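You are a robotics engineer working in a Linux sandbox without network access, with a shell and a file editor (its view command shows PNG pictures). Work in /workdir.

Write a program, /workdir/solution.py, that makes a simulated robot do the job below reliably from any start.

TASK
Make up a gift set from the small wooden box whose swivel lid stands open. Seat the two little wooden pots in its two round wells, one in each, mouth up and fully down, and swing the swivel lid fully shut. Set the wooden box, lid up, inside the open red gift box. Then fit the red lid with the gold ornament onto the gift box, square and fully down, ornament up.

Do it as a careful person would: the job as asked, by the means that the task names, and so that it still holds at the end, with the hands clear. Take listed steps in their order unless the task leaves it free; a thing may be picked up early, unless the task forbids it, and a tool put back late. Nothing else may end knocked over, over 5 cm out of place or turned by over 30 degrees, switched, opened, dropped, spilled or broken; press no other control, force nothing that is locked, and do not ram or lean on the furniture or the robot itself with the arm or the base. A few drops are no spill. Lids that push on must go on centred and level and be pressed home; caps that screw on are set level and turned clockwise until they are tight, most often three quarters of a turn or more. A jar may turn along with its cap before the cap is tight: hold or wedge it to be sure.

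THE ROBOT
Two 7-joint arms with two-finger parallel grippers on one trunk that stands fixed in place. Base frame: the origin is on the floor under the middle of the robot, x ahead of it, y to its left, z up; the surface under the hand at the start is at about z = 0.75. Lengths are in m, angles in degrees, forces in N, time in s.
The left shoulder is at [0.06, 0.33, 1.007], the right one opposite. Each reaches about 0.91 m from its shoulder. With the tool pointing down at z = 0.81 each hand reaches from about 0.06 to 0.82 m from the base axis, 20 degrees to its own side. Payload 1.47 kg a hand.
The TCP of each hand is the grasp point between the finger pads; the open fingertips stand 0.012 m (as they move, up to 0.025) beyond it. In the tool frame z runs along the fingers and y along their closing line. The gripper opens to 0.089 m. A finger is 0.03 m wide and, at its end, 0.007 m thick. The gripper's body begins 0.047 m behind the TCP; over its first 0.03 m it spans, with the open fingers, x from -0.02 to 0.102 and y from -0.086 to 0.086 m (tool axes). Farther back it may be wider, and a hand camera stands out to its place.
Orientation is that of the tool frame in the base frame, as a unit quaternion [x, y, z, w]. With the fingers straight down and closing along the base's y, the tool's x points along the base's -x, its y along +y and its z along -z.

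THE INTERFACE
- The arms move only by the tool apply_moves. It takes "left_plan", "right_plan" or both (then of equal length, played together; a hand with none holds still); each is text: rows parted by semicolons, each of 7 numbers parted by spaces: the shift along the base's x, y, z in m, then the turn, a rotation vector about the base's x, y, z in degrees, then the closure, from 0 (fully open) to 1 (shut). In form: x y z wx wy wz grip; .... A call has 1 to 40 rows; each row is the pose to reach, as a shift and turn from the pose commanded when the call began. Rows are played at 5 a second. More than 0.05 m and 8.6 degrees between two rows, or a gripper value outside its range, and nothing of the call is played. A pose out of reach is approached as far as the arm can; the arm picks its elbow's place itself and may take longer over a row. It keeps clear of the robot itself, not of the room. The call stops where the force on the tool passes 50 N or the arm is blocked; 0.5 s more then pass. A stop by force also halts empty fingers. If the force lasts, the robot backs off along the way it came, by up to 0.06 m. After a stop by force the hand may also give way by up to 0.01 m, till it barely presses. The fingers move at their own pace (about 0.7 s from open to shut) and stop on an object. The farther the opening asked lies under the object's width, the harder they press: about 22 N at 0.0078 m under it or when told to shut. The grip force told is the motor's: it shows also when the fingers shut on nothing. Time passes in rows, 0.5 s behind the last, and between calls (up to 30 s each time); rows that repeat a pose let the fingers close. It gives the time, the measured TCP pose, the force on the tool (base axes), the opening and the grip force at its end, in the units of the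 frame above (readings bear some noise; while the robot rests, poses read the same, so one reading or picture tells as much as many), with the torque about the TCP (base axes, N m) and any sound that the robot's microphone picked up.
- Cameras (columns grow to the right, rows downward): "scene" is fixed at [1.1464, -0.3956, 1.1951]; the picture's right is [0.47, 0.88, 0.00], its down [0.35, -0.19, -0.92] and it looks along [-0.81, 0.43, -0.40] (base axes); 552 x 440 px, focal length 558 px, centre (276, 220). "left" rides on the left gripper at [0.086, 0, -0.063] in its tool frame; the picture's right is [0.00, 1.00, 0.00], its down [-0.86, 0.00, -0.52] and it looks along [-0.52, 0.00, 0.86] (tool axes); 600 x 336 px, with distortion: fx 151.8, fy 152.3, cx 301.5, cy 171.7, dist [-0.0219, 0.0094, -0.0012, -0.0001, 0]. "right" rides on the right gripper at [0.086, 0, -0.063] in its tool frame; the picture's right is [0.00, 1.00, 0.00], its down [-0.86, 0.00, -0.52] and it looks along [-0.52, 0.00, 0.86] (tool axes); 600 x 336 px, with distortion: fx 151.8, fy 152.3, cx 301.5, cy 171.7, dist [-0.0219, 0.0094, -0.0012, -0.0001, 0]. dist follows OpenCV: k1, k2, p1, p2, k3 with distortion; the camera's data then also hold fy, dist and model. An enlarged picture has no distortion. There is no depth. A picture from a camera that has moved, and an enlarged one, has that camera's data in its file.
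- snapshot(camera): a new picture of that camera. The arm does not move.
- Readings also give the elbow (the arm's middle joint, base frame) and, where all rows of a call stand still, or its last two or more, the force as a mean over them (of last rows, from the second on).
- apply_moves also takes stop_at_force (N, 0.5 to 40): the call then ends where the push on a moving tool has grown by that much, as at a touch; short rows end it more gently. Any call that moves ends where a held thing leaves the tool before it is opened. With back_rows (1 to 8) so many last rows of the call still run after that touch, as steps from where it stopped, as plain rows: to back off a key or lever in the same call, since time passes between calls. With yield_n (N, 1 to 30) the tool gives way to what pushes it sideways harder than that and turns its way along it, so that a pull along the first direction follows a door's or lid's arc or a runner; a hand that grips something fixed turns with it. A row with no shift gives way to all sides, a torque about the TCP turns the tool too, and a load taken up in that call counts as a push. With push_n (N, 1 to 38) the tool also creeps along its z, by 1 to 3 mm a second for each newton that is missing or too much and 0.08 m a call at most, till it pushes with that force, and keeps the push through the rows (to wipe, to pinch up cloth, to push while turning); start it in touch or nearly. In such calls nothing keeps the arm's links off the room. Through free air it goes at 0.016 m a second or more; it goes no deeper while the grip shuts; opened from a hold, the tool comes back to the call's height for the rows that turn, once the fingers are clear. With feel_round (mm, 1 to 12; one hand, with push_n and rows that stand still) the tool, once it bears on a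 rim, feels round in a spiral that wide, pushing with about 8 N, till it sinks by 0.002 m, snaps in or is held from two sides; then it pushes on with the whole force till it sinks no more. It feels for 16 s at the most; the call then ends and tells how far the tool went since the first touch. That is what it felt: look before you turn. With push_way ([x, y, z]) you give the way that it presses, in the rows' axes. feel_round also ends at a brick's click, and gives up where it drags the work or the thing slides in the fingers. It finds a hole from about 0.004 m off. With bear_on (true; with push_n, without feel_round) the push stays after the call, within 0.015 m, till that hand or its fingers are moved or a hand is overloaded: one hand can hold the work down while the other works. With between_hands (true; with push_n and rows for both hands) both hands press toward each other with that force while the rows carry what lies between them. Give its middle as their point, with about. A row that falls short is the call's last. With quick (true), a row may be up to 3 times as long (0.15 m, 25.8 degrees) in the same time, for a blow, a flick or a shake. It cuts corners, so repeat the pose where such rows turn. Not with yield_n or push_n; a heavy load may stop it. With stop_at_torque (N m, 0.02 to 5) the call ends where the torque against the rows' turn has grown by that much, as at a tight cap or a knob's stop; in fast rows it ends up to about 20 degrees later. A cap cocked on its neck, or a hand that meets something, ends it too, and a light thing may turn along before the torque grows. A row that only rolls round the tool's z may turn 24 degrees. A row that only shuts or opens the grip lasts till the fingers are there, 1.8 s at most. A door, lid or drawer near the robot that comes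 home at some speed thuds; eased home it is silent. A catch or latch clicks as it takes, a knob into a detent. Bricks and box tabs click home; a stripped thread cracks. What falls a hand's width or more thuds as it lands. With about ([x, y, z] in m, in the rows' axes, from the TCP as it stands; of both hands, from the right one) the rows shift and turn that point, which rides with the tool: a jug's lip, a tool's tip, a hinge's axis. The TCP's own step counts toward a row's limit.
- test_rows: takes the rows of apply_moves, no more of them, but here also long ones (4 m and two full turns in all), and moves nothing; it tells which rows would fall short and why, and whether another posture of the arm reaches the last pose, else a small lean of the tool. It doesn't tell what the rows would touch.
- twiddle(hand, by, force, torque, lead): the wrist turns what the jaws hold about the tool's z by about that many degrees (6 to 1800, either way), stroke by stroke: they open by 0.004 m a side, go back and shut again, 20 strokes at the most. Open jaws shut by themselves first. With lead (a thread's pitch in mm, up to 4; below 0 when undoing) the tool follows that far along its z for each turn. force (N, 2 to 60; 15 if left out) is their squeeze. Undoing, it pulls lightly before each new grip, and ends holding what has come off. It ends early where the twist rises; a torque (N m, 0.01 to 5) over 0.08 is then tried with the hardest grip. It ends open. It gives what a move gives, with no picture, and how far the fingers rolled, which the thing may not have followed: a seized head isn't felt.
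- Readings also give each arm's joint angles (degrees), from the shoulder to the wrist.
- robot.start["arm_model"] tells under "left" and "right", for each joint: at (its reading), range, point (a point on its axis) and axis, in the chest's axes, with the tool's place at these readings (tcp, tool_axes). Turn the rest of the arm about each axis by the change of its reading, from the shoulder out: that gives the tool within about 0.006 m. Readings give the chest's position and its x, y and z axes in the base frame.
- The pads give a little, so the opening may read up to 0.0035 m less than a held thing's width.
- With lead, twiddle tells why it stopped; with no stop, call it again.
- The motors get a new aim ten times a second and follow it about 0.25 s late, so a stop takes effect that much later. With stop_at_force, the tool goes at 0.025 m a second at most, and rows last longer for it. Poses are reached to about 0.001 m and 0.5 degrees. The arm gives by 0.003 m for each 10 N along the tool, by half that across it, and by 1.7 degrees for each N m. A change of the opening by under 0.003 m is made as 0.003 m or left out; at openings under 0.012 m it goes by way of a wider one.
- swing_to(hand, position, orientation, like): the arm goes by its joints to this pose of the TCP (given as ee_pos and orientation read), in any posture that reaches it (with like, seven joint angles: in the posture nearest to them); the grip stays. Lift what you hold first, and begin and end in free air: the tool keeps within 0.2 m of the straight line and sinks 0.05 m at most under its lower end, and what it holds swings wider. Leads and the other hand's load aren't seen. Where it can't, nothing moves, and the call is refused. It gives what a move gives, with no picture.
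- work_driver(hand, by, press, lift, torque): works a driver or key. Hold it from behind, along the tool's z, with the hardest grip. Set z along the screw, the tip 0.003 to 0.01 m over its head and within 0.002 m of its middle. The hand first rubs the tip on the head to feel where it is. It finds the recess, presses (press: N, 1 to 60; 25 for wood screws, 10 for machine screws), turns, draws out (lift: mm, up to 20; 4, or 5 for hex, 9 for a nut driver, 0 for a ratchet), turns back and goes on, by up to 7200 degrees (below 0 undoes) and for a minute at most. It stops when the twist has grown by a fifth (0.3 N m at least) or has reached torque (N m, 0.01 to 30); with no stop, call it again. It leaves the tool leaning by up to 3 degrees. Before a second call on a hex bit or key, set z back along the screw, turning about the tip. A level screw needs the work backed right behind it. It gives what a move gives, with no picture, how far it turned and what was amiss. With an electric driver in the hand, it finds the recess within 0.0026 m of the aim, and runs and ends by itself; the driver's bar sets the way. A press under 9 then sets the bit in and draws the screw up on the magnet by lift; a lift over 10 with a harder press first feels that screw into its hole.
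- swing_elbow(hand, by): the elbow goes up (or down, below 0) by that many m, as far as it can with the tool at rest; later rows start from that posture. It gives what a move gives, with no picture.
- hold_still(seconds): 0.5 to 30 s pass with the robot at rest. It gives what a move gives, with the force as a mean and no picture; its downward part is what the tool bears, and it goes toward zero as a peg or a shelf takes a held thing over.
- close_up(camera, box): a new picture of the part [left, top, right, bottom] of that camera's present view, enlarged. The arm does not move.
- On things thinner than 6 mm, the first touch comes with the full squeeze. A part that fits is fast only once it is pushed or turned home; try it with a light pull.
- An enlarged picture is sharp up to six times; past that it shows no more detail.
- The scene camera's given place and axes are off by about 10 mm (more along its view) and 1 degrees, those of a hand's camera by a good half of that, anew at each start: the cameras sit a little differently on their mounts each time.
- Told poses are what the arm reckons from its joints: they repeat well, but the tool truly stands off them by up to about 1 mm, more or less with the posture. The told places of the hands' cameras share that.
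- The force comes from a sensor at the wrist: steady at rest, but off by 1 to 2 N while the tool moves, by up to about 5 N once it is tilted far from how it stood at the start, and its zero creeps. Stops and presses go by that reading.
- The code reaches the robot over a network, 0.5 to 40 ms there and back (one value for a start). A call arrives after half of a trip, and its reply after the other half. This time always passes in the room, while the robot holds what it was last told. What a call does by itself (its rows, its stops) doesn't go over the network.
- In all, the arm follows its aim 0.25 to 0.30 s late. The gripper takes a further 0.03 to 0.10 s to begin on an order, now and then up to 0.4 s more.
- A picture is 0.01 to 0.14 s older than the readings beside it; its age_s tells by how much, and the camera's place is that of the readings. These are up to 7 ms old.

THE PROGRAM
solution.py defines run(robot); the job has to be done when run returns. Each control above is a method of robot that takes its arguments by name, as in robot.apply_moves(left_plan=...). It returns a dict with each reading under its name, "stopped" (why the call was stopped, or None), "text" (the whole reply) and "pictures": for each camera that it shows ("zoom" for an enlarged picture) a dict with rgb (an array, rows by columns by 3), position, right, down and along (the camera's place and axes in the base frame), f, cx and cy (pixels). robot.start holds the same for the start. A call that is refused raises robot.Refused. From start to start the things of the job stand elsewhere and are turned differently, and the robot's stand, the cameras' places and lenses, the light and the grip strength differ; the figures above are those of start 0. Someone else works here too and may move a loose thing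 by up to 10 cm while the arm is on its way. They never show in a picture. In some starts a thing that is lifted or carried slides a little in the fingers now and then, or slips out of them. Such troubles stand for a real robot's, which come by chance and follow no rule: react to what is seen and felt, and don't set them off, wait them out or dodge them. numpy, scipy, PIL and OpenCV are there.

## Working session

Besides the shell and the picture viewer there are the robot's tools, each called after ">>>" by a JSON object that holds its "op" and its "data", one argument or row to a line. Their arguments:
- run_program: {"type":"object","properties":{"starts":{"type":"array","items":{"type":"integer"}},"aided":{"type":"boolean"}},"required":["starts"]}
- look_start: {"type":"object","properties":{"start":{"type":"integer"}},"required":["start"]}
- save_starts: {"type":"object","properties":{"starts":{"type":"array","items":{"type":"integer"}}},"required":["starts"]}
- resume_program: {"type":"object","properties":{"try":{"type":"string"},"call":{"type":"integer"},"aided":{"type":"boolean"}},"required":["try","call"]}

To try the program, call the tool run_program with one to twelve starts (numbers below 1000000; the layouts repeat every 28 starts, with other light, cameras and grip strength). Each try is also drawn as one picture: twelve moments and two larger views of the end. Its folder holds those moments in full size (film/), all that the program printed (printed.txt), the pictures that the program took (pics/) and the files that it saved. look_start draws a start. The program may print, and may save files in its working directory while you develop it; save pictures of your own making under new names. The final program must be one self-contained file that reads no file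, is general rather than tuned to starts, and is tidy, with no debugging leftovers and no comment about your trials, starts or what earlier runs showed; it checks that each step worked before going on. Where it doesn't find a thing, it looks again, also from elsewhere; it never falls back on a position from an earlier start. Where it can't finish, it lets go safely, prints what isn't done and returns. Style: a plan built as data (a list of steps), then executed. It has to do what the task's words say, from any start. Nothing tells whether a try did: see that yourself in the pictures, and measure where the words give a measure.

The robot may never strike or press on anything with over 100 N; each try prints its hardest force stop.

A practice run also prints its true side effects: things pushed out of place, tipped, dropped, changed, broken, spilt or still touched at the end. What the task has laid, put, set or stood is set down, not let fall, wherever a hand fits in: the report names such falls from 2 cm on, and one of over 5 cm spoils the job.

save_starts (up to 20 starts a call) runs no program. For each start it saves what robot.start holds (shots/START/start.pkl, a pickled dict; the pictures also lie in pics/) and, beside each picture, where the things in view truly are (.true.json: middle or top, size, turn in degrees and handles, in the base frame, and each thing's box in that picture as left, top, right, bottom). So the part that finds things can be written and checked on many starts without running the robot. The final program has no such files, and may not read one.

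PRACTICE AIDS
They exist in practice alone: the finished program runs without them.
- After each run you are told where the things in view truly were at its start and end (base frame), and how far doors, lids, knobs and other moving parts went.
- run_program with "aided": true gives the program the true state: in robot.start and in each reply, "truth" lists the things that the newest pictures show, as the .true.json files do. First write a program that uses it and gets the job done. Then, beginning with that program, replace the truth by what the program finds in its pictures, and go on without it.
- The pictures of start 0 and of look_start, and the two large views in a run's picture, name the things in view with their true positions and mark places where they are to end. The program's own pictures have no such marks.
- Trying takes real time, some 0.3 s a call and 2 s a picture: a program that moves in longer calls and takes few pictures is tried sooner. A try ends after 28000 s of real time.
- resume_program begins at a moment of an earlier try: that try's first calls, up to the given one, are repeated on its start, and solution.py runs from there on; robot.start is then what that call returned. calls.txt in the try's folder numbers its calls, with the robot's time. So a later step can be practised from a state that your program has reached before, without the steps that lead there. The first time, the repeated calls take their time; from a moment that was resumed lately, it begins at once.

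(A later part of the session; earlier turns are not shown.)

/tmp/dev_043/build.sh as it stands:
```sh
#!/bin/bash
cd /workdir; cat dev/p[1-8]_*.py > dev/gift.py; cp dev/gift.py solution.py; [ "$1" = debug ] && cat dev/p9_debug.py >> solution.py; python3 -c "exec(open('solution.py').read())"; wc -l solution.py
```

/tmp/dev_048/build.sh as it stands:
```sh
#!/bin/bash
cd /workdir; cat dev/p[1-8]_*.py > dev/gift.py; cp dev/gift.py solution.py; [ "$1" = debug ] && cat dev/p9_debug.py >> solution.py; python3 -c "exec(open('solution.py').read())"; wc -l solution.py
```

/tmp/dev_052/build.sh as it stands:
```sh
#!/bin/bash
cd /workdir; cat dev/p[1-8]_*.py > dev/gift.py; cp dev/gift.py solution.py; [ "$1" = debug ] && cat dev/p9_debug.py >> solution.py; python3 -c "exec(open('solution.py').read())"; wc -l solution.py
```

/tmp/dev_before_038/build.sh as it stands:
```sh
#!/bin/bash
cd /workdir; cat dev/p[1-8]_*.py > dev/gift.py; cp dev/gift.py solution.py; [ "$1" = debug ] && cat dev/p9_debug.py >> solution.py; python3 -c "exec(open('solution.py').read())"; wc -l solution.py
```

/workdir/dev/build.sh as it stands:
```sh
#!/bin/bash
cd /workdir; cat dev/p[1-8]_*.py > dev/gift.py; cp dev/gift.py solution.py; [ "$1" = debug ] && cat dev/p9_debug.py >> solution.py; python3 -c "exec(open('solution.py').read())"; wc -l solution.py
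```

>>> {"op": "run_program", "data": {
  "starts": [104,105,106,107,108,109,110,111,112,113,114,115]
}}

```text
start 104: the program ran to its end; ended at 206 s after 138 calls; force stops 0; side effects: none; picture: runs/052_start104/film.png
truly, at the start (base frame, m): wooden pot middle [0.509, -0.39, 0.758], turned 121.0 degrees; pin end well top [0.464, -0.132, 0.752], turned -101.0 degrees; wooden pot middle [0.597, -0.268, 0.758], turned 108.0 degrees; free end well top [0.455, -0.177, 0.752], turned -101.0 degrees; swivel lid middle [0.485, -0.074, 0.78], turned to 120.0 degrees (shut 0.0, open 135.0); filled wooden box middle [0.459, -0.155, 0.763], turned -101.0 degrees; red gift box top [0.57, 0.08, 0.753], turned 90.0 degrees; red gift box lid middle [0.476, 0.333, 0.777], turned 41.0 degrees; wrapped parcel middle [0.766, -0.237, 0.868], turned 93.0 degrees; wrapped parcel middle [0.765, -0.238, 0.834], turned 93.0 degrees; wrapped parcel middle [0.763, -0.238, 0.801], turned 92.0 degrees; red gift box middle [0.57, 0.08, 0.77], turned 90.0 degrees; wrapped parcel middle [0.759, -0.134, 0.834], turned 92.0 degrees; wrapped parcel middle [0.761, -0.238, 0.767], turned 93.0 degrees; wrapped parcel middle [0.759, -0.133, 0.801], turned 91.0 degrees; wrapped parcel middle [0.82, -0.234, 0.834], turned 92.0 degrees
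truly, at the end (base frame, m): pin end well top [0.569, 0.104, 0.756], turned -89.0 degrees; free end well top [0.57, 0.058, 0.756], turned -89.0 degrees; swivel lid middle [0.57, 0.081, 0.784], turned to 0.0 degrees (shut 0.0, open 135.0); filled wooden box middle [0.57, 0.081, 0.767], turned -89.0 degrees; red gift box top [0.57, 0.08, 0.753], turned 90.0 degrees; red gift box lid middle [0.569, 0.08, 0.783], turned 90.0 degrees; cut sheet of wrapping foil middle [0.48, -0.7, 0.75], its own corners [[0.574, -0.775, 0.751], [0.566, -0.615, 0.751], [0.386, -0.625, 0.75], [0.395, -0.784, 0.75]], 100% lying open
truly, parts that move: swivel lid turns from 0 (shut) to 135 (open) degrees: 120 at the start, -0 to 120.2 on the way, 0 at the end; swivel lid turns from 0 (shut) to 135 (open) degrees: 120 at the start, 120 to 120 on the way, 120 at the end; swivel lid turns from 0 (shut) to 135 (open) degrees: 0 at the start, 0 to 0 on the way, 0 at the end; swivel lid turns from 0 (shut) to 135 (open) degrees: -0 at the start, -0 to -0 on the way, -0 at the end
The gift set is made up.

start 105: the program ran to its end; ended at 207 s after 133 calls; force stops 0; side effects: none; picture: runs/052_start105/film.png
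truly, at the start (base frame, m): wooden pot middle [0.43, -0.163, 0.758], turned 159.0 degrees; pin end well top [0.516, -0.368, 0.752], turned -37.0 degrees; wooden pot middle [0.513, -0.107, 0.758], turned -24.0 degrees; free end well top [0.552, -0.396, 0.752], turned -37.0 degrees; swivel lid middle [0.473, -0.323, 0.78], turned to 120.0 degrees (shut 0.0, open 135.0); filled wooden box middle [0.534, -0.382, 0.763], turned -37.0 degrees; red gift box top [0.57, 0.03, 0.753], turned 90.0 degrees; red gift box lid middle [0.543, 0.243, 0.777], turned -89.0 degrees; red gift box middle [0.57, 0.03, 0.77], turned 90.0 degrees; wrapped parcel middle [0.756, -0.081, 0.834], turned 92.0 degrees; wrapped parcel middle [0.76, 0.034, 0.801], turned 90.0 degrees; wrapped parcel middle [0.755, -0.08, 0.801], turned 92.0 degrees; wrapped parcel middle [0.766, -0.288, 0.868], turned 93.0 degrees; wrapped parcel middle [0.759, -0.184, 0.834], turned 92.0 degrees; wrapped parcel middle [0.76, 0.033, 0.767], turned 90.0 degrees; wrapped parcel middle [0.754, -0.079, 0.767], turned 93.0 degrees
truly, at the end (base frame, m): pin end well top [0.57, 0.009, 0.756], turned 90.0 degrees; free end well top [0.57, 0.055, 0.756], turned 90.0 degrees; swivel lid middle [0.57, 0.032, 0.784], turned to 0.0 degrees (shut 0.0, open 135.0); filled wooden box middle [0.57, 0.032, 0.767], turned 90.0 degrees; red gift box top [0.57, 0.03, 0.753], turned 90.0 degrees; red gift box lid middle [0.57, 0.03, 0.783], turned -90.0 degrees; cut sheet of wrapping foil middle [0.48, -0.75, 0.75], its own corners [[0.574, -0.825, 0.751], [0.566, -0.665, 0.751], [0.386, -0.675, 0.75], [0.394, -0.835, 0.75]], 100% lying open
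truly, parts that move: swivel lid turns from 0 (shut) to 135 (open) degrees: 120 at the start, -0 to 120.1 on the way, 0 at the end; swivel lid turns from 0 (shut) to 135 (open) degrees: 120 at the start, 120 to 120 on the way, 120 at the end; swivel lid turns from 0 (shut) to 135 (open) degrees: 0 at the start, 0 to 0 on the way, 0 at the end
The gift set is made up.

start 106: the program ran to its end; ended at 218 s after 145 calls; force stops 0; side effects: none; picture: runs/052_start106/film.png
truly, at the start (base frame, m): wooden pot middle [0.482, -0.181, 0.758], turned 32.0 degrees; pin end well top [0.602, -0.276, 0.752], turned 136.0 degrees; wooden pot middle [0.451, -0.258, 0.758], turned -129.0 degrees; free end well top [0.57, -0.244, 0.752], turned 136.0 degrees; swivel lid middle [0.639, -0.325, 0.78], turned to 120.0 degrees (shut 0.0, open 135.0); filled wooden box middle [0.586, -0.26, 0.763], turned 136.0 degrees; red gift box top [0.62, 0.03, 0.753], turned 90.0 degrees; red gift box lid middle [0.539, 0.356, 0.777], turned 45.0 degrees; red gift box middle [0.62, 0.03, 0.77], turned 90.0 degrees; wrapped parcel middle [0.813, 0.142, 0.801], turned 89.0 degrees; wrapped parcel middle [0.81, 0.035, 0.801], turned 91.0 degrees; wrapped parcel middle [0.811, 0.14, 0.767], turned 89.0 degrees; wrapped parcel middle [0.806, -0.081, 0.834], turned 92.0 degrees; wrapped parcel middle [0.81, 0.033, 0.767], turned 90.0 degrees; wrapped parcel middle [0.806, -0.08, 0.801], turned 92.0 degrees; wrapped parcel middle [0.867, 0.136, 0.801], turned 89.0 degrees
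truly, at the end (base frame, m): pin end well top [0.62, 0.009, 0.756], turned 90.0 degrees; free end well top [0.62, 0.054, 0.756], turned 90.0 degrees; swivel lid middle [0.62, 0.032, 0.784], turned to 0.0 degrees (shut 0.0, open 135.0); filled wooden box middle [0.62, 0.032, 0.767], turned 90.0 degrees; red gift box top [0.62, 0.03, 0.753], turned 90.0 degrees; red gift box lid middle [0.62, 0.03, 0.783], turned 90.0 degrees; cut sheet of wrapping foil middle [0.53, -0.75, 0.75], its own corners [[0.624, -0.825, 0.751], [0.616, -0.665, 0.751], [0.436, -0.675, 0.75], [0.445, -0.834, 0.75]], 100% lying open
truly, parts that move: swivel lid turns from 0 (shut) to 135 (open) degrees: 120 at the start, -0 to 120 on the way, 0 at the end; swivel lid turns from 0 (shut) to 135 (open) degrees: 120 at the start, 120 to 120 on the way, 120 at the end; swivel lid turns from 0 (shut) to 135 (open) degrees: 0 at the start, 0 to 0 on the way, 0 at the end
fit the red lid on the gift box: the fingers did not close on the red lid
The gift set is made up.

start 107: the program ran to its end; ended at 204 s after 133 calls; force stops 0; side effects: none; picture: runs/052_start107/film.png
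truly, at the start (base frame, m): wooden pot middle [0.479, -0.021, 0.758], turned -4.0 degrees; pin end well top [0.478, -0.323, 0.752], turned 35.0 degrees; wooden pot middle [0.52, -0.159, 0.758], turned -33.0 degrees; free end well top [0.516, -0.297, 0.752], turned 35.0 degrees; swivel lid middle [0.423, -0.35, 0.78], turned to 120.0 degrees (shut 0.0, open 135.0); filled wooden box middle [0.497, -0.31, 0.763], turned 35.0 degrees; red gift box top [0.62, 0.03, 0.753], turned 90.0 degrees; red gift box lid middle [0.549, 0.36, 0.777], turned 84.0 degrees; red gift box middle [0.62, 0.03, 0.77], turned 90.0 degrees
truly, at the end (base frame, m): pin end well top [0.619, 0.008, 0.756], turned 90.0 degrees; free end well top [0.619, 0.054, 0.756], turned 90.0 degrees; swivel lid middle [0.619, 0.031, 0.784], turned to 0.0 degrees (shut 0.0, open 135.0); filled wooden box middle [0.619, 0.031, 0.767], turned 90.0 degrees; red gift box top [0.62, 0.03, 0.753], turned 90.0 degrees; red gift box lid middle [0.619, 0.03, 0.783], turned 90.0 degrees; cut sheet of wrapping foil middle [0.53, -0.75, 0.75], its own corners [[0.624, -0.825, 0.751], [0.616, -0.665, 0.751], [0.436, -0.675, 0.75], [0.445, -0.834, 0.75]], 100% lying open
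truly, parts that move: swivel lid turns from 0 (shut) to 135 (open) degrees: 120 at the start, -0 to 120 on the way, 0 at the end; swivel lid turns from 0 (shut) to 135 (open) degrees: 120 at the start, 120 to 120 on the way, 120 at the end; swivel lid turns from 0 (shut) to 135 (open) degrees: 0 at the start, 0 to 0 on the way, 0 at the end
The gift set is made up.

start 108: the program ran to its end; ended at 204 s after 135 calls; force stops 0; side effects: none; picture: runs/052_start108/film.png
truly, at the start (base frame, m): wooden pot middle [0.503, -0.317, 0.758], turned 54.0 degrees; pin end well top [0.547, -0.234, 0.752], turned 9.0 degrees; wooden pot middle [0.408, -0.248, 0.758], turned 80.0 degrees; free end well top [0.592, -0.227, 0.752], turned 9.0 degrees; swivel lid middle [0.485, -0.234, 0.78], turned to 120.0 degrees (shut 0.0, open 135.0); filled wooden box middle [0.569, -0.231, 0.763], turned 9.0 degrees; red gift box top [0.57, 0.03, 0.753], turned 90.0 degrees; red gift box lid middle [0.575, 0.327, 0.777], turned 96.0 degrees; wrapped parcel middle [0.766, -0.287, 0.868], turned 93.0 degrees; red gift box middle [0.57, 0.03, 0.77], turned 90.0 degrees; wrapped parcel middle [0.765, -0.288, 0.834], turned 93.0 degrees; wrapped parcel middle [0.763, -0.288, 0.801], turned 92.0 degrees; swivel lid middle [0.824, -0.53, 0.866], turned to 0.0 degrees (shut 0.0, open 135.0); wrapped parcel middle [0.761, -0.288, 0.767], turned 93.0 degrees; cut sheet of wrapping foil middle [0.48, -0.75, 0.75], its own corners [[0.574, -0.825, 0.751], [0.566, -0.665, 0.751], [0.386, -0.675, 0.75], [0.395, -0.834, 0.75]], 100% lying open; wrapped parcel middle [0.82, -0.284, 0.834], turned 92.0 degrees
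truly, at the end (base frame, m): pin end well top [0.57, 0.009, 0.756], turned 90.0 degrees; free end well top [0.57, 0.055, 0.756], turned 90.0 degrees; swivel lid middle [0.57, 0.032, 0.784], turned to 0.0 degrees (shut 0.0, open 135.0); filled wooden box middle [0.57, 0.032, 0.767], turned 90.0 degrees; red gift box top [0.57, 0.03, 0.753], turned 90.0 degrees; red gift box lid middle [0.57, 0.03, 0.783], turned 90.0 degrees; cut sheet of wrapping foil middle [0.48, -0.75, 0.75], its own corners [[0.574, -0.825, 0.751], [0.566, -0.665, 0.751], [0.386, -0.675, 0.75], [0.395, -0.834, 0.75]], 100% lying open
truly, parts that move: swivel lid turns from 0 (shut) to 135 (open) degrees: 120 at the start, 120 to 120 on the way, 120 at the end; swivel lid turns from 0 (shut) to 135 (open) degrees: 0 at the start, 0 to 0 on the way, 0 at the end; swivel lid turns from 0 (shut) to 135 (open) degrees: 120 at the start, -0 to 120.4 on the way, 0 at the end
The gift set is made up.

start 109: the program ran to its end; ended at 340 s after 214 calls; force stops 0; side effects: none; picture: runs/052_start109/film.png
truly, at the start (base frame, m): wooden pot middle [0.582, -0.393, 0.758], turned -149.0 degrees; pin end well top [0.56, -0.21, 0.752], turned 131.0 degrees; wooden pot middle [0.516, -0.302, 0.758], turned -43.0 degrees; free end well top [0.53, -0.176, 0.752], turned 131.0 degrees; swivel lid middle [0.593, -0.263, 0.78], turned to 120.0 degrees (shut 0.0, open 135.0); filled wooden box middle [0.545, -0.193, 0.763], turned 131.0 degrees; red gift box top [0.62, -0.02, 0.753], turned 90.0 degrees; red gift box lid middle [0.543, 0.18, 0.777], turned 168.0 degrees; red gift box middle [0.62, -0.02, 0.77], turned 90.0 degrees; wrapped parcel middle [0.816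, -0.337, 0.868], turned 93.0 degrees; wrapped parcel middle [0.815, -0.338, 0.834], turned 93.0 degrees; wrapped parcel middle [0.81, -0.234, 0.834], turned 92.0 degrees; wrapped parcel middle [0.813, -0.338, 0.801], turned 92.0 degrees; wrapped parcel middle [0.809, -0.233, 0.801], turned 91.0 degrees; wrapped parcel middle [0.811, -0.338, 0.767], turned 93.0 degrees; wrapped parcel middle [0.807, -0.233, 0.767], turned 92.0 degrees
truly, at the end (base frame, m): pin end well top [0.621, -0.041, 0.756], turned 90.0 degrees; free end well top [0.621, 0.004, 0.756], turned 90.0 degrees; swivel lid middle [0.621, -0.018, 0.784], turned to 0.0 degrees (shut 0.0, open 135.0); filled wooden box middle [0.621, -0.018, 0.767], turned 90.0 degrees; red gift box top [0.621, -0.02, 0.753], turned 90.0 degrees; red gift box lid middle [0.621, -0.02, 0.783], turned 90.0 degrees; cut sheet of wrapping foil middle [0.53, -0.8, 0.75], its own corners [[0.624, -0.875, 0.751], [0.616, -0.715, 0.751], [0.436, -0.725, 0.75], [0.445, -0.884, 0.75]], 100% lying open
truly, parts that move: swivel lid turns from 0 (shut) to 135 (open) degrees: 120 at the start, -0 to 120.1 on the way, 0 at the end
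seat a pot in the well by the pin: the pot slipped out of the fingers
The gift set is made up.

start 110: the program ran to its end; ended at 275 s after 168 calls; force stops 0; side effects: none; picture: runs/052_start110/film.png
truly, at the start (base frame, m): wooden pot middle [0.722, -0.414, 0.758], turned 106.0 degrees; pin end well top [0.576, -0.336, 0.752], turned 43.0 degrees; wooden pot middle [0.537, -0.008, 0.758], turned 124.0 degrees; free end well top [0.61, -0.306, 0.752], turned 43.0 degrees; swivel lid middle [0.525, -0.371, 0.78], turned to 120.0 degrees (shut 0.0, open 135.0); filled wooden box middle [0.593, -0.321, 0.763], turned 43.0 degrees; red gift box top [0.67, 0.03, 0.753], turned 90.0 degrees; red gift box lid middle [0.612, 0.326, 0.777], turned 112.0 degrees; red gift box middle [0.67, 0.03, 0.77], turned 90.0 degrees
truly, at the end (base frame, m): pin end well top [0.671, 0.008, 0.756], turned 90.0 degrees; free end well top [0.671, 0.053, 0.756], turned 90.0 degrees; swivel lid middle [0.671, 0.031, 0.784], turned to 0.1 degrees (shut 0.0, open 135.0); filled wooden box middle [0.671, 0.031, 0.767], turned 90.0 degrees; red gift box top [0.671, 0.03, 0.753], turned 90.0 degrees; red gift box lid middle [0.671, 0.029, 0.783], turned 90.0 degrees; cut sheet of wrapping foil middle [0.58, -0.75, 0.75], its own corners [[0.674, -0.825, 0.751], [0.666, -0.665, 0.751], [0.486, -0.675, 0.75], [0.494, -0.835, 0.75]], 100% lying open
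truly, parts that move: swivel lid turns from 0 (shut) to 135 (open) degrees: 120 at the start, -0 to 120.4 on the way, 0.1 at the end; swivel lid turns from 0 (shut) to 135 (open) degrees: 120 at the start, 120 to 120 on the way, 120 at the end; swivel lid turns from 0 (shut) to 135 (open) degrees: 0 at the start, 0 to 0 on the way, 0 at the end
seat a pot in the well by the pin: the pot slipped out of the fingers
The gift set is made up.

start 111: the program ran to its end; ended at 267 s after 176 calls; force stops 0; side effects: none; picture: runs/052_start111/film.png
truly, at the start (base frame, m): wooden pot middle [0.582, -0.39, 0.758], turned -145.0 degrees; pin end well top [0.627, -0.174, 0.752], turned -118.0 degrees; wooden pot middle [0.457, -0.062, 0.758], turned 114.0 degrees; free end well top [0.605, -0.214, 0.752], turned -118.0 degrees; swivel lid middle [0.664, -0.124, 0.78], turned to 120.0 degrees (shut 0.0, open 135.0); filled wooden box middle [0.616, -0.194, 0.763], turned -118.0 degrees; red gift box top [0.57, 0.03, 0.753], turned 90.0 degrees; red gift box lid middle [0.504, 0.304, 0.777], turned 66.0 degrees; red gift box middle [0.57, 0.03, 0.77], turned 90.0 degrees; wrapped parcel middle [0.763, 0.142, 0.801], turned 89.0 degrees; wrapped parcel middle [0.76, 0.035, 0.801], turned 91.0 degrees; wrapped parcel middle [0.756, -0.081, 0.834], turned 92.0 degrees; wrapped parcel middle [0.761, 0.14, 0.767], turned 89.0 degrees; wrapped parcel middle [0.76, 0.033, 0.767], turned 90.0 degrees; wrapped parcel middle [0.756, -0.08, 0.801], turned 92.0 degrees; wrapped parcel middle [0.766, -0.287, 0.868], turned 93.0 degrees
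truly, at the end (base frame, m): pin end well top [0.569, 0.054, 0.756], turned -90.0 degrees; free end well top [0.569, 0.008, 0.756], turned -90.0 degrees; swivel lid middle [0.569, 0.031, 0.784], turned to 0.0 degrees (shut 0.0, open 135.0); filled wooden box middle [0.569, 0.031, 0.767], turned -90.0 degrees; red gift box top [0.57, 0.03, 0.753], turned 90.0 degrees; red gift box lid middle [0.571, 0.031, 0.783], turned 90.0 degrees; cut sheet of wrapping foil middle [0.48, -0.75, 0.75], its own corners [[0.574, -0.825, 0.751], [0.566, -0.665, 0.751], [0.386, -0.675, 0.75], [0.395, -0.834, 0.75]], 100% lying open
truly, parts that move: swivel lid turns from 0 (shut) to 135 (open) degrees: 120 at the start, -0 to 120 on the way, 0 at the end; swivel lid turns from 0 (shut) to 135 (open) degrees: 120 at the start, 120 to 120 on the way, 120 at the end; swivel lid turns from 0 (shut) to 135 (open) degrees: 0 at the start, 0 to 0 on the way, 0 at the end; swivel lid turns from 0 (shut) to 135 (open) degrees: 119.8 at the start, 119.8 to 119.8 on the way, 119.8 at the end; swivel lid turns from 0 (shut) to 135 (open) degrees: 0.4 at the start, 0.4 to 0.4 on the way, 0.4 at the end
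set the wooden box in the gift box: the wooden box slipped out of the fingers
The gift set is made up.

start 112: the program ran to its end; ended at 218 s after 150 calls; force stops 0; side effects: none; picture: runs/052_start112/film.png
truly, at the start (base frame, m): wooden pot middle [0.471, -0.08, 0.758], turned 67.0 degrees; pin end well top [0.557, -0.254, 0.752], turned 66.0 degrees; wooden pot middle [0.593, -0.143, 0.758], turned 8.0 degrees; free end well top [0.575, -0.212, 0.752], turned 66.0 degrees; swivel lid middle [0.523, -0.306, 0.78], turned to 120.0 degrees (shut 0.0, open 135.0); filled wooden box middle [0.566, -0.233, 0.763], turned 66.0 degrees; red gift box top [0.62, -0.02, 0.753], turned 90.0 degrees; red gift box lid middle [0.651, 0.239, 0.777], turned 45.0 degrees; wrapped parcel middle [0.816, -0.337, 0.868], turned 93.0 degrees; wrapped parcel middle [0.815, -0.338, 0.834], turned 93.0 degrees; wrapped parcel middle [0.813, -0.338, 0.801], turned 92.0 degrees; wrapped parcel middle [0.81, -0.234, 0.834], turned 92.0 degrees; red gift box middle [0.62, -0.02, 0.77], turned 90.0 degrees; wrapped parcel middle [0.809, -0.233, 0.801], turned 91.0 degrees; wrapped parcel middle [0.811, -0.338, 0.767], turned 93.0 degrees; wrapped parcel middle [0.807, -0.233, 0.767], turned 92.0 degrees
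truly, at the end (base frame, m): pin end well top [0.62, -0.042, 0.756], turned 90.0 degrees; free end well top [0.619, 0.004, 0.756], turned 90.0 degrees; swivel lid middle [0.62, -0.019, 0.784], turned to 0.0 degrees (shut 0.0, open 135.0); filled wooden box middle [0.62, -0.019, 0.767], turned 90.0 degrees; red gift box top [0.62, -0.02, 0.753], turned 90.0 degrees; red gift box lid middle [0.73, 0.254, 0.777], turned 43.0 degrees; cut sheet of wrapping foil middle [0.53, -0.8, 0.75], its own corners [[0.624, -0.875, 0.751], [0.616, -0.715, 0.751], [0.436, -0.725, 0.75], [0.445, -0.884, 0.75]], 100% lying open
truly, parts that move: swivel lid turns from 0 (shut) to 135 (open) degrees: 120 at the start, -0 to 120 on the way, 0 at the end; swivel lid turns from 0 (shut) to 135 (open) degrees: 120 at the start, 120 to 120 on the way, 120 at the end; swivel lid turns from 0 (shut) to 135 (open) degrees: 0 at the start, 0 to 0 on the way, 0 at the end
fit the red lid on the gift box: the left hand cannot get at the red lid
fit the red lid on the gift box: the right hand cannot get at the red lid
fit the red lid on the gift box: the left hand cannot get at the red lid
fit the red lid on the gift box: the right hand cannot get at the red lid
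fit the red lid on the gift box: the left hand cannot get at the red lid
fit the red lid on the gift box: the right hand cannot get at the red lid
fit the red lid on the gift box: the left hand cannot get at the red lid
Not done: fit the red lid on the gift box

start 113: the program ran to its end; ended at 645 s after 346 calls; force stops 0; side effects: none; picture: runs/052_start113/film.png
truly, at the start (base frame, m): wooden pot middle [0.512, -0.313, 0.758], turned -160.0 degrees; pin end well top [0.49, -0.234, 0.752], turned 149.0 degrees; wooden pot middle [0.592, -0.335, 0.758], turned -48.0 degrees; free end well top [0.451, -0.21, 0.752], turned 149.0 degrees; swivel lid middle [0.537, -0.274, 0.78], turned to 120.0 degrees (shut 0.0, open 135.0); filled wooden box middle [0.47, -0.222, 0.763], turned 149.0 degrees; red gift box top [0.62, 0.03, 0.753], turned 90.0 degrees; red gift box lid middle [0.547, 0.37, 0.777], turned -122.0 degrees; red gift box middle [0.62, 0.03, 0.77], turned 90.0 degrees; wrapped parcel middle [0.816, -0.287, 0.868], turned 93.0 degrees
truly, at the end (base frame, m): free end well top [0.619, 0.009, 0.756], turned -90.0 degrees; red gift box top [0.62, 0.031, 0.753], turned 90.0 degrees; red gift box lid middle [0.62, 0.031, 0.783], turned -90.0 degrees; cut sheet of wrapping foil middle [0.53, -0.75, 0.75], its own corners [[0.624, -0.825, 0.751], [0.616, -0.665, 0.751], [0.436, -0.675, 0.75], [0.445, -0.834, 0.75]], 100% lying open
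truly, parts that move: swivel lid turns from 0 (shut) to 135 (open) degrees: 120 at the start, -0 to 120.1 on the way, 0.1 at the end; swivel lid turns from 0 (shut) to 135 (open) degrees: 120 at the start, 120 to 120 on the way, 120 at the end; swivel lid turns from 0 (shut) to 135 (open) degrees: 0 at the start, 0 to 0 on the way, 0 at the end; swivel lid turns from 0 (shut) to 135 (open) degrees: 119.9 at the start, 119.9 to 119.9 on the way, 119.9 at the end; swivel lid turns from 0 (shut) to 135 (open) degrees: 119.8 at the start, 119.8 to 119.8 on the way, 119.8 at the end; swivel lid turns from 0 (shut) to 135 (open) degrees: -0 at the start, -0 to -0 on the way, -0 at the end; swivel lid turns from 0 (shut) to 135 (open) degrees: 0 at the start, 0 to 0 on the way, 0 at the end; swivel lid turns from 0 (shut) to 135 (open) degrees: 0 at the start, 0 to 0 on the way, 0 at the end
seat a pot in the well by the pin: the pot does not stand mouth up on the floor of its well
fit the red lid on the gift box: the fingers did not close on the red lid
fit the red lid on the gift box: the red lid hangs askew in the fingers
The gift set is made up.

start 114: the program ran to its end; ended at 268 s after 170 calls; force stops 0; side effects: none; picture: runs/052_start114/film.png
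truly, at the start (base frame, m): wooden pot middle [0.499, -0.38, 0.758], turned -105.0 degrees; pin end well top [0.618, -0.225, 0.752], turned 55.0 degrees; wooden pot middle [0.655, -0.33, 0.758], turned 6.0 degrees; free end well top [0.644, -0.188, 0.752], turned 55.0 degrees; swivel lid middle [0.574, -0.269, 0.78], turned to 120.0 degrees (shut 0.0, open 135.0); filled wooden box middle [0.631, -0.207, 0.763], turned 55.0 degrees; red gift box top [0.62, 0.03, 0.753], turned 90.0 degrees; red gift box lid middle [0.538, 0.288, 0.777], turned -174.0 degrees; red gift box middle [0.62, 0.03, 0.77], turned 90.0 degrees
truly, at the end (base frame, m): pin end well top [0.62, 0.008, 0.756], turned 90.0 degrees; free end well top [0.62, 0.054, 0.756], turned 90.0 degrees; swivel lid middle [0.62, 0.031, 0.784], turned to 0.1 degrees (shut 0.0, open 135.0); filled wooden box middle [0.62, 0.031, 0.767], turned 90.0 degrees; red gift box top [0.62, 0.03, 0.753], turned 90.0 degrees; red gift box lid middle [0.62, 0.03, 0.783], turned 90.0 degrees; cut sheet of wrapping foil middle [0.53, -0.75, 0.75], its own corners [[0.624, -0.825, 0.751], [0.616, -0.665, 0.751], [0.436, -0.675, 0.75], [0.445, -0.834, 0.75]], 100% lying open
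truly, parts that move: swivel lid turns from 0 (shut) to 135 (open) degrees: 120 at the start, -0 to 120.4 on the way, 0.1 at the end; swivel lid turns from 0 (shut) to 135 (open) degrees: 120 at the start, 120 to 120 on the way, 120 at the end; swivel lid turns from 0 (shut) to 135 (open) degrees: 0 at the start, 0 to 0 on the way, 0 at the end
seat a pot in the other well: the fingers did not close on the pot
The gift set is made up.

start 115: the program ran to its end; ended at 752 s after 369 calls; force stops 0; side effects: none; picture: runs/052_start115/film.png
truly, at the start (base frame, m): wooden pot middle [0.557, -0.217, 0.758], turned 87.0 degrees; pin end well top [0.658, -0.198, 0.752], turned -51.0 degrees; wooden pot middle [0.447, 0.125, 0.758], turned 27.0 degrees; free end well top [0.686, -0.234, 0.752], turned -51.0 degrees; swivel lid middle [0.628, -0.144, 0.78], turned to 120.0 degrees (shut 0.0, open 135.0); filled wooden box middle [0.672, -0.216, 0.763], turned -51.0 degrees; red gift box top [0.62, 0.08, 0.753], turned 90.0 degrees; red gift box lid middle [0.523, 0.308, 0.777], turned -85.0 degrees; red gift box middle [0.62, 0.08, 0.77], turned 90.0 degrees; wrapped parcel middle [0.816, -0.237, 0.868], turned 93.0 degrees
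truly, at the end (base frame, m): wooden pot middle [0.501, -0.101, 0.761], turned 16.0 degrees; pin end well top [0.501, -0.102, 0.752], turned -52.0 degrees; wooden pot middle [0.53, -0.136, 0.761], turned 93.0 degrees; free end well top [0.529, -0.138, 0.752], turned -52.0 degrees; swivel lid middle [0.471, -0.048, 0.78], turned to 119.6 degrees (shut 0.0, open 135.0); filled wooden box middle [0.515, -0.12, 0.763], turned -52.0 degrees; red gift box top [0.62, 0.08, 0.753], turned 90.0 degrees; red gift box lid middle [0.523, 0.308, 0.777], turned -85.0 degrees; cut sheet of wrapping foil middle [0.53, -0.7, 0.75], its own corners [[0.624, -0.775, 0.751], [0.616, -0.615, 0.751], [0.436, -0.625, 0.75], [0.445, -0.784, 0.75]], 100% lying open
truly, parts that move: swivel lid turns from 0 (shut) to 135 (open) degrees: 120 at the start, 119.6 to 120 on the way, 119.6 at the end; swivel lid turns from 0 (shut) to 135 (open) degrees: 120 at the start, 120 to 120 on the way, 120 at the end; swivel lid turns from 0 (shut) to 135 (open) degrees: 0 at the start, 0 to 0 on the way, 0 at the end; swivel lid turns from 0 (shut) to 135 (open) degrees: -0 at the start, -0 to -0 on the way, -0 at the end; swivel lid turns from 0 (shut) to 135 (open) degrees: 119.6 at the start, 119.6 to 119.6 on the way, 119.6 at the end; swivel lid turns from 0 (shut) to 135 (open) degrees: 0 at the start, 0 to 0 on the way, 0 at the end; swivel lid turns from 0 (shut) to 135 (open) degrees: -0 at the start, -0 to -0 on the way, -0 at the end; swivel lid turns from 0 (shut) to 135 (open) degrees: 0 at the start, 0 to 0 on the way, 0 at the end
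seat a pot in the well by the pin: the right hand cannot get at the wooden box
seat a pot in the other well: the pot does not stand mouth up on the floor of its well
seat a pot in the other well: a pot lies askew or mouth down in its well
seat a pot in the well by the pin: the wooden box is not where it was
seat a pot in the well by the pin: a pot lies askew or mouth down in its well
Not done: seat a pot in the well by the pin; seat a pot in the other well; swing the swivel lid shut; set the wooden box in the gift box; fit the red lid on the gift box
```

View /workdir/runs/052_start112/film.png

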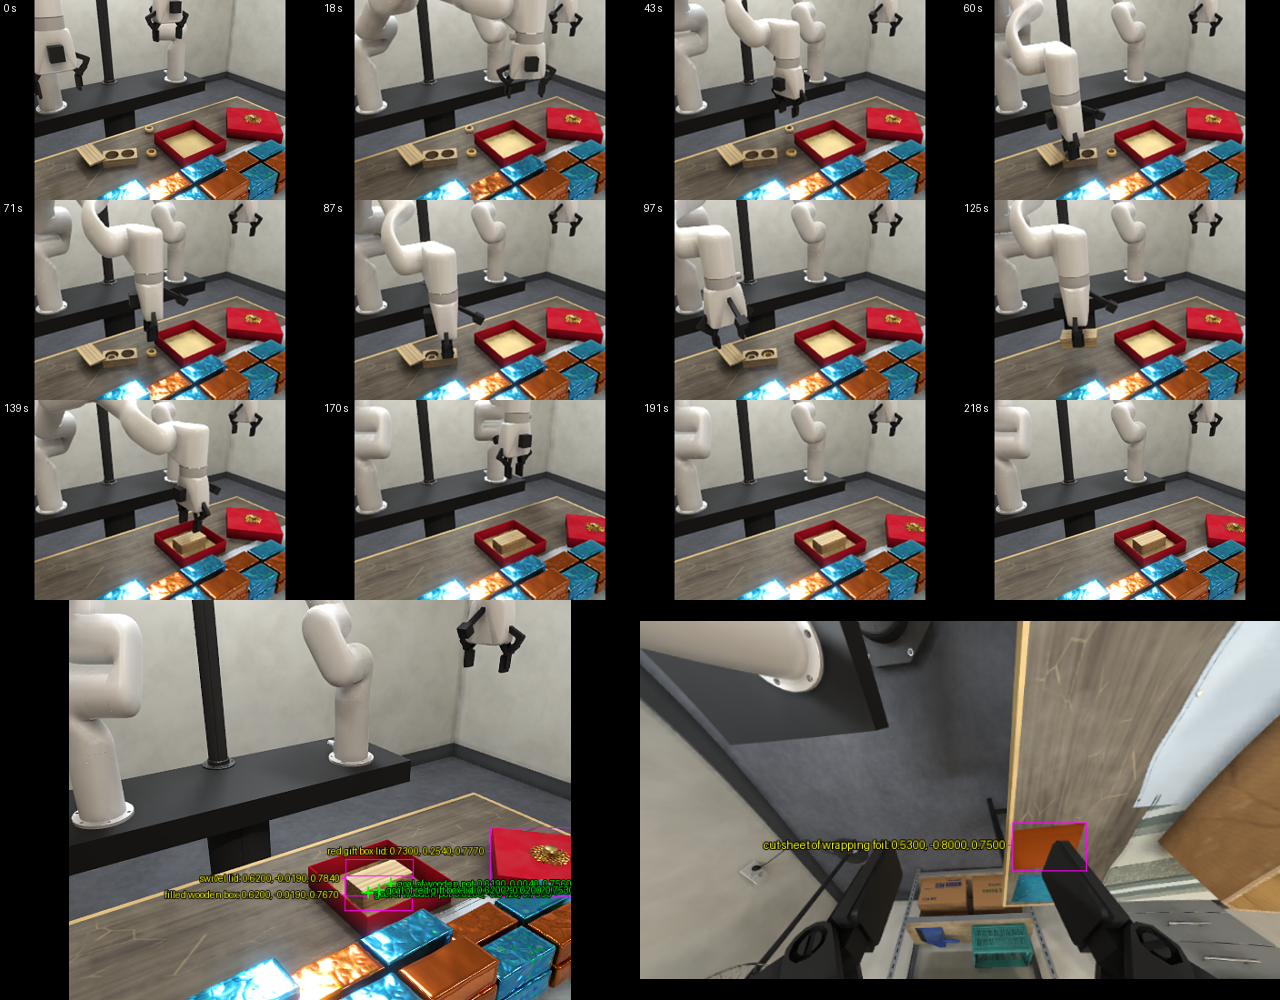

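View /workdir/runs/052_start115/film.png

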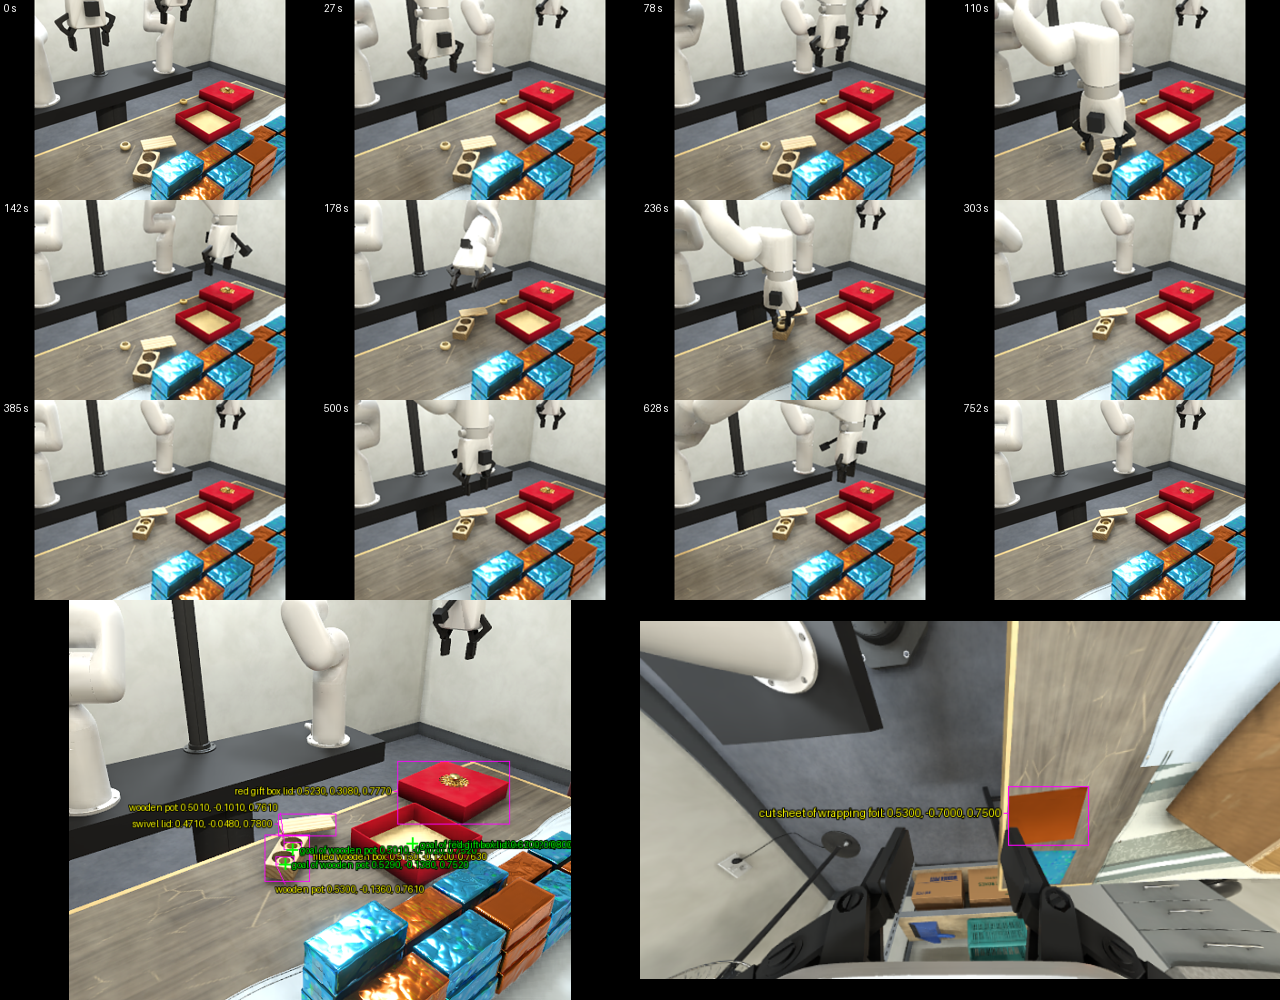

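```bash
cd /workdir && dev/build.sh debug; ls runs/052_start115/pics | grep png | tr '\n' ' '; ls runs/052_start112/pics | grep png | tr '\n' ' '
```

```text
2093 solution.py
000_left.png 000_right.png 000_scene.png 004_right.png 006_right.png 008_right.png 011_zoom.png 013_zoom.png 015_zoom.png 018_zoom.png 020_zoom.png 023_right.png 026_right.png 028_right.png 031_right.png 033_right.png 035_right.png 038_zoom.png 040_zoom.png 043_zoom.png 045_zoom.png 048_right.png 050_right.png 052_right.png 055_zoom.png 058_zoom.png 066_zoom.png 075_zoom.png 079_zoom.png 083_left.png 085_left.png 088_zoom.png 090_zoom.png 092_zoom.png 094_zoom.png 096_zoom.png 117_zoom.png 119_zoom.png 127_zoom.png 129_zoom.png 140_zoom.png 144_zoom.png 145_zoom.png 148_zoom.png 155_zoom.png 158_zoom.png 168_zoom.png 172_right.png 174_right.png 176_right.png 178_zoom.png 181_zoom.png 188_zoom.png 196_zoom.png 200_zoom.png 202_zoom.png 204_zoom.png 207_right.png 209_right.png 212_right.png 214_zoom.png 217_zoom.png 224_zoom.png 232_zoom.png 235_zoom.png 237_zoom.png 239_zoom.png 242_zoom.png 244_zoom.png 246_zoom.png 248_zoom.png 250_zoom.png 254_right.png 256_right.png 258_right.png 260_zoom.png 263_zoom.png 270_zoom.png 278_zoom.png 281_zoom.png 283_zoom.png 285_zoom.png 287_zoom.png 290_zoom.png 292_zoom.png 294_zoom.png 296_zoom.png 299_right.png 301_right.png 303_right.png 305_zoom.png 308_zoom.png 309_right.png 313_right.png 315_right.png 317_right.png 319_zoom.png 321_zoom.png 322_right.png 326_zoom.png 328_zoom.png 330_zoom.png 332_zoom.png 334_zoom.png 336_zoom.png 339_right.png 341_right.png 343_right.png 346_zoom.png 348_zoom.png 349_right.png 352_zoom.png 354_zoom.png 356_zoom.png 359_zoom.png 361_zoom.png 363_zoom.png 365_zoom.png 367_zoom.png 370_right.png 372_right.png 374_right.png 377_zoom.png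 379_zoom.png 386_zoom.png 394_zoom.png 397_zoom.png 399_zoom.png 401_zoom.png 403_zoom.png 406_zoom.png 408_zoom.png 410_zoom.png 412_zoom.png 000_left.png 000_right.png 000_scene.png 003_right.png 006_right.png 008_right.png 011_zoom.png 013_zoom.png 015_zoom.png 018_zoom.png 020_zoom.png 023_right.png 026_right.png 028_right.png 031_zoom.png 040_zoom.png 042_zoom.png 053_zoom.png 055_zoom.png 066_zoom.png 068_zoom.png 079_zoom.png 082_zoom.png 090_zoom.png 095_zoom.png 102_zoom.png 113_zoom.png 116_left.png 118_left.png 121_zoom.png 123_zoom.png 125_zoom.png 127_zoom.png 129_zoom.png 133_left.png 135_left.png 137_zoom.png 138_left.png 143_left.png 145_left.png 149_left.png 151_left.png 153_left.png 155_left.png 159_left.png 161_left.png 163_left.png 166_left.png 169_left.png 171_left.png 174_left.png 176_left.png 
```

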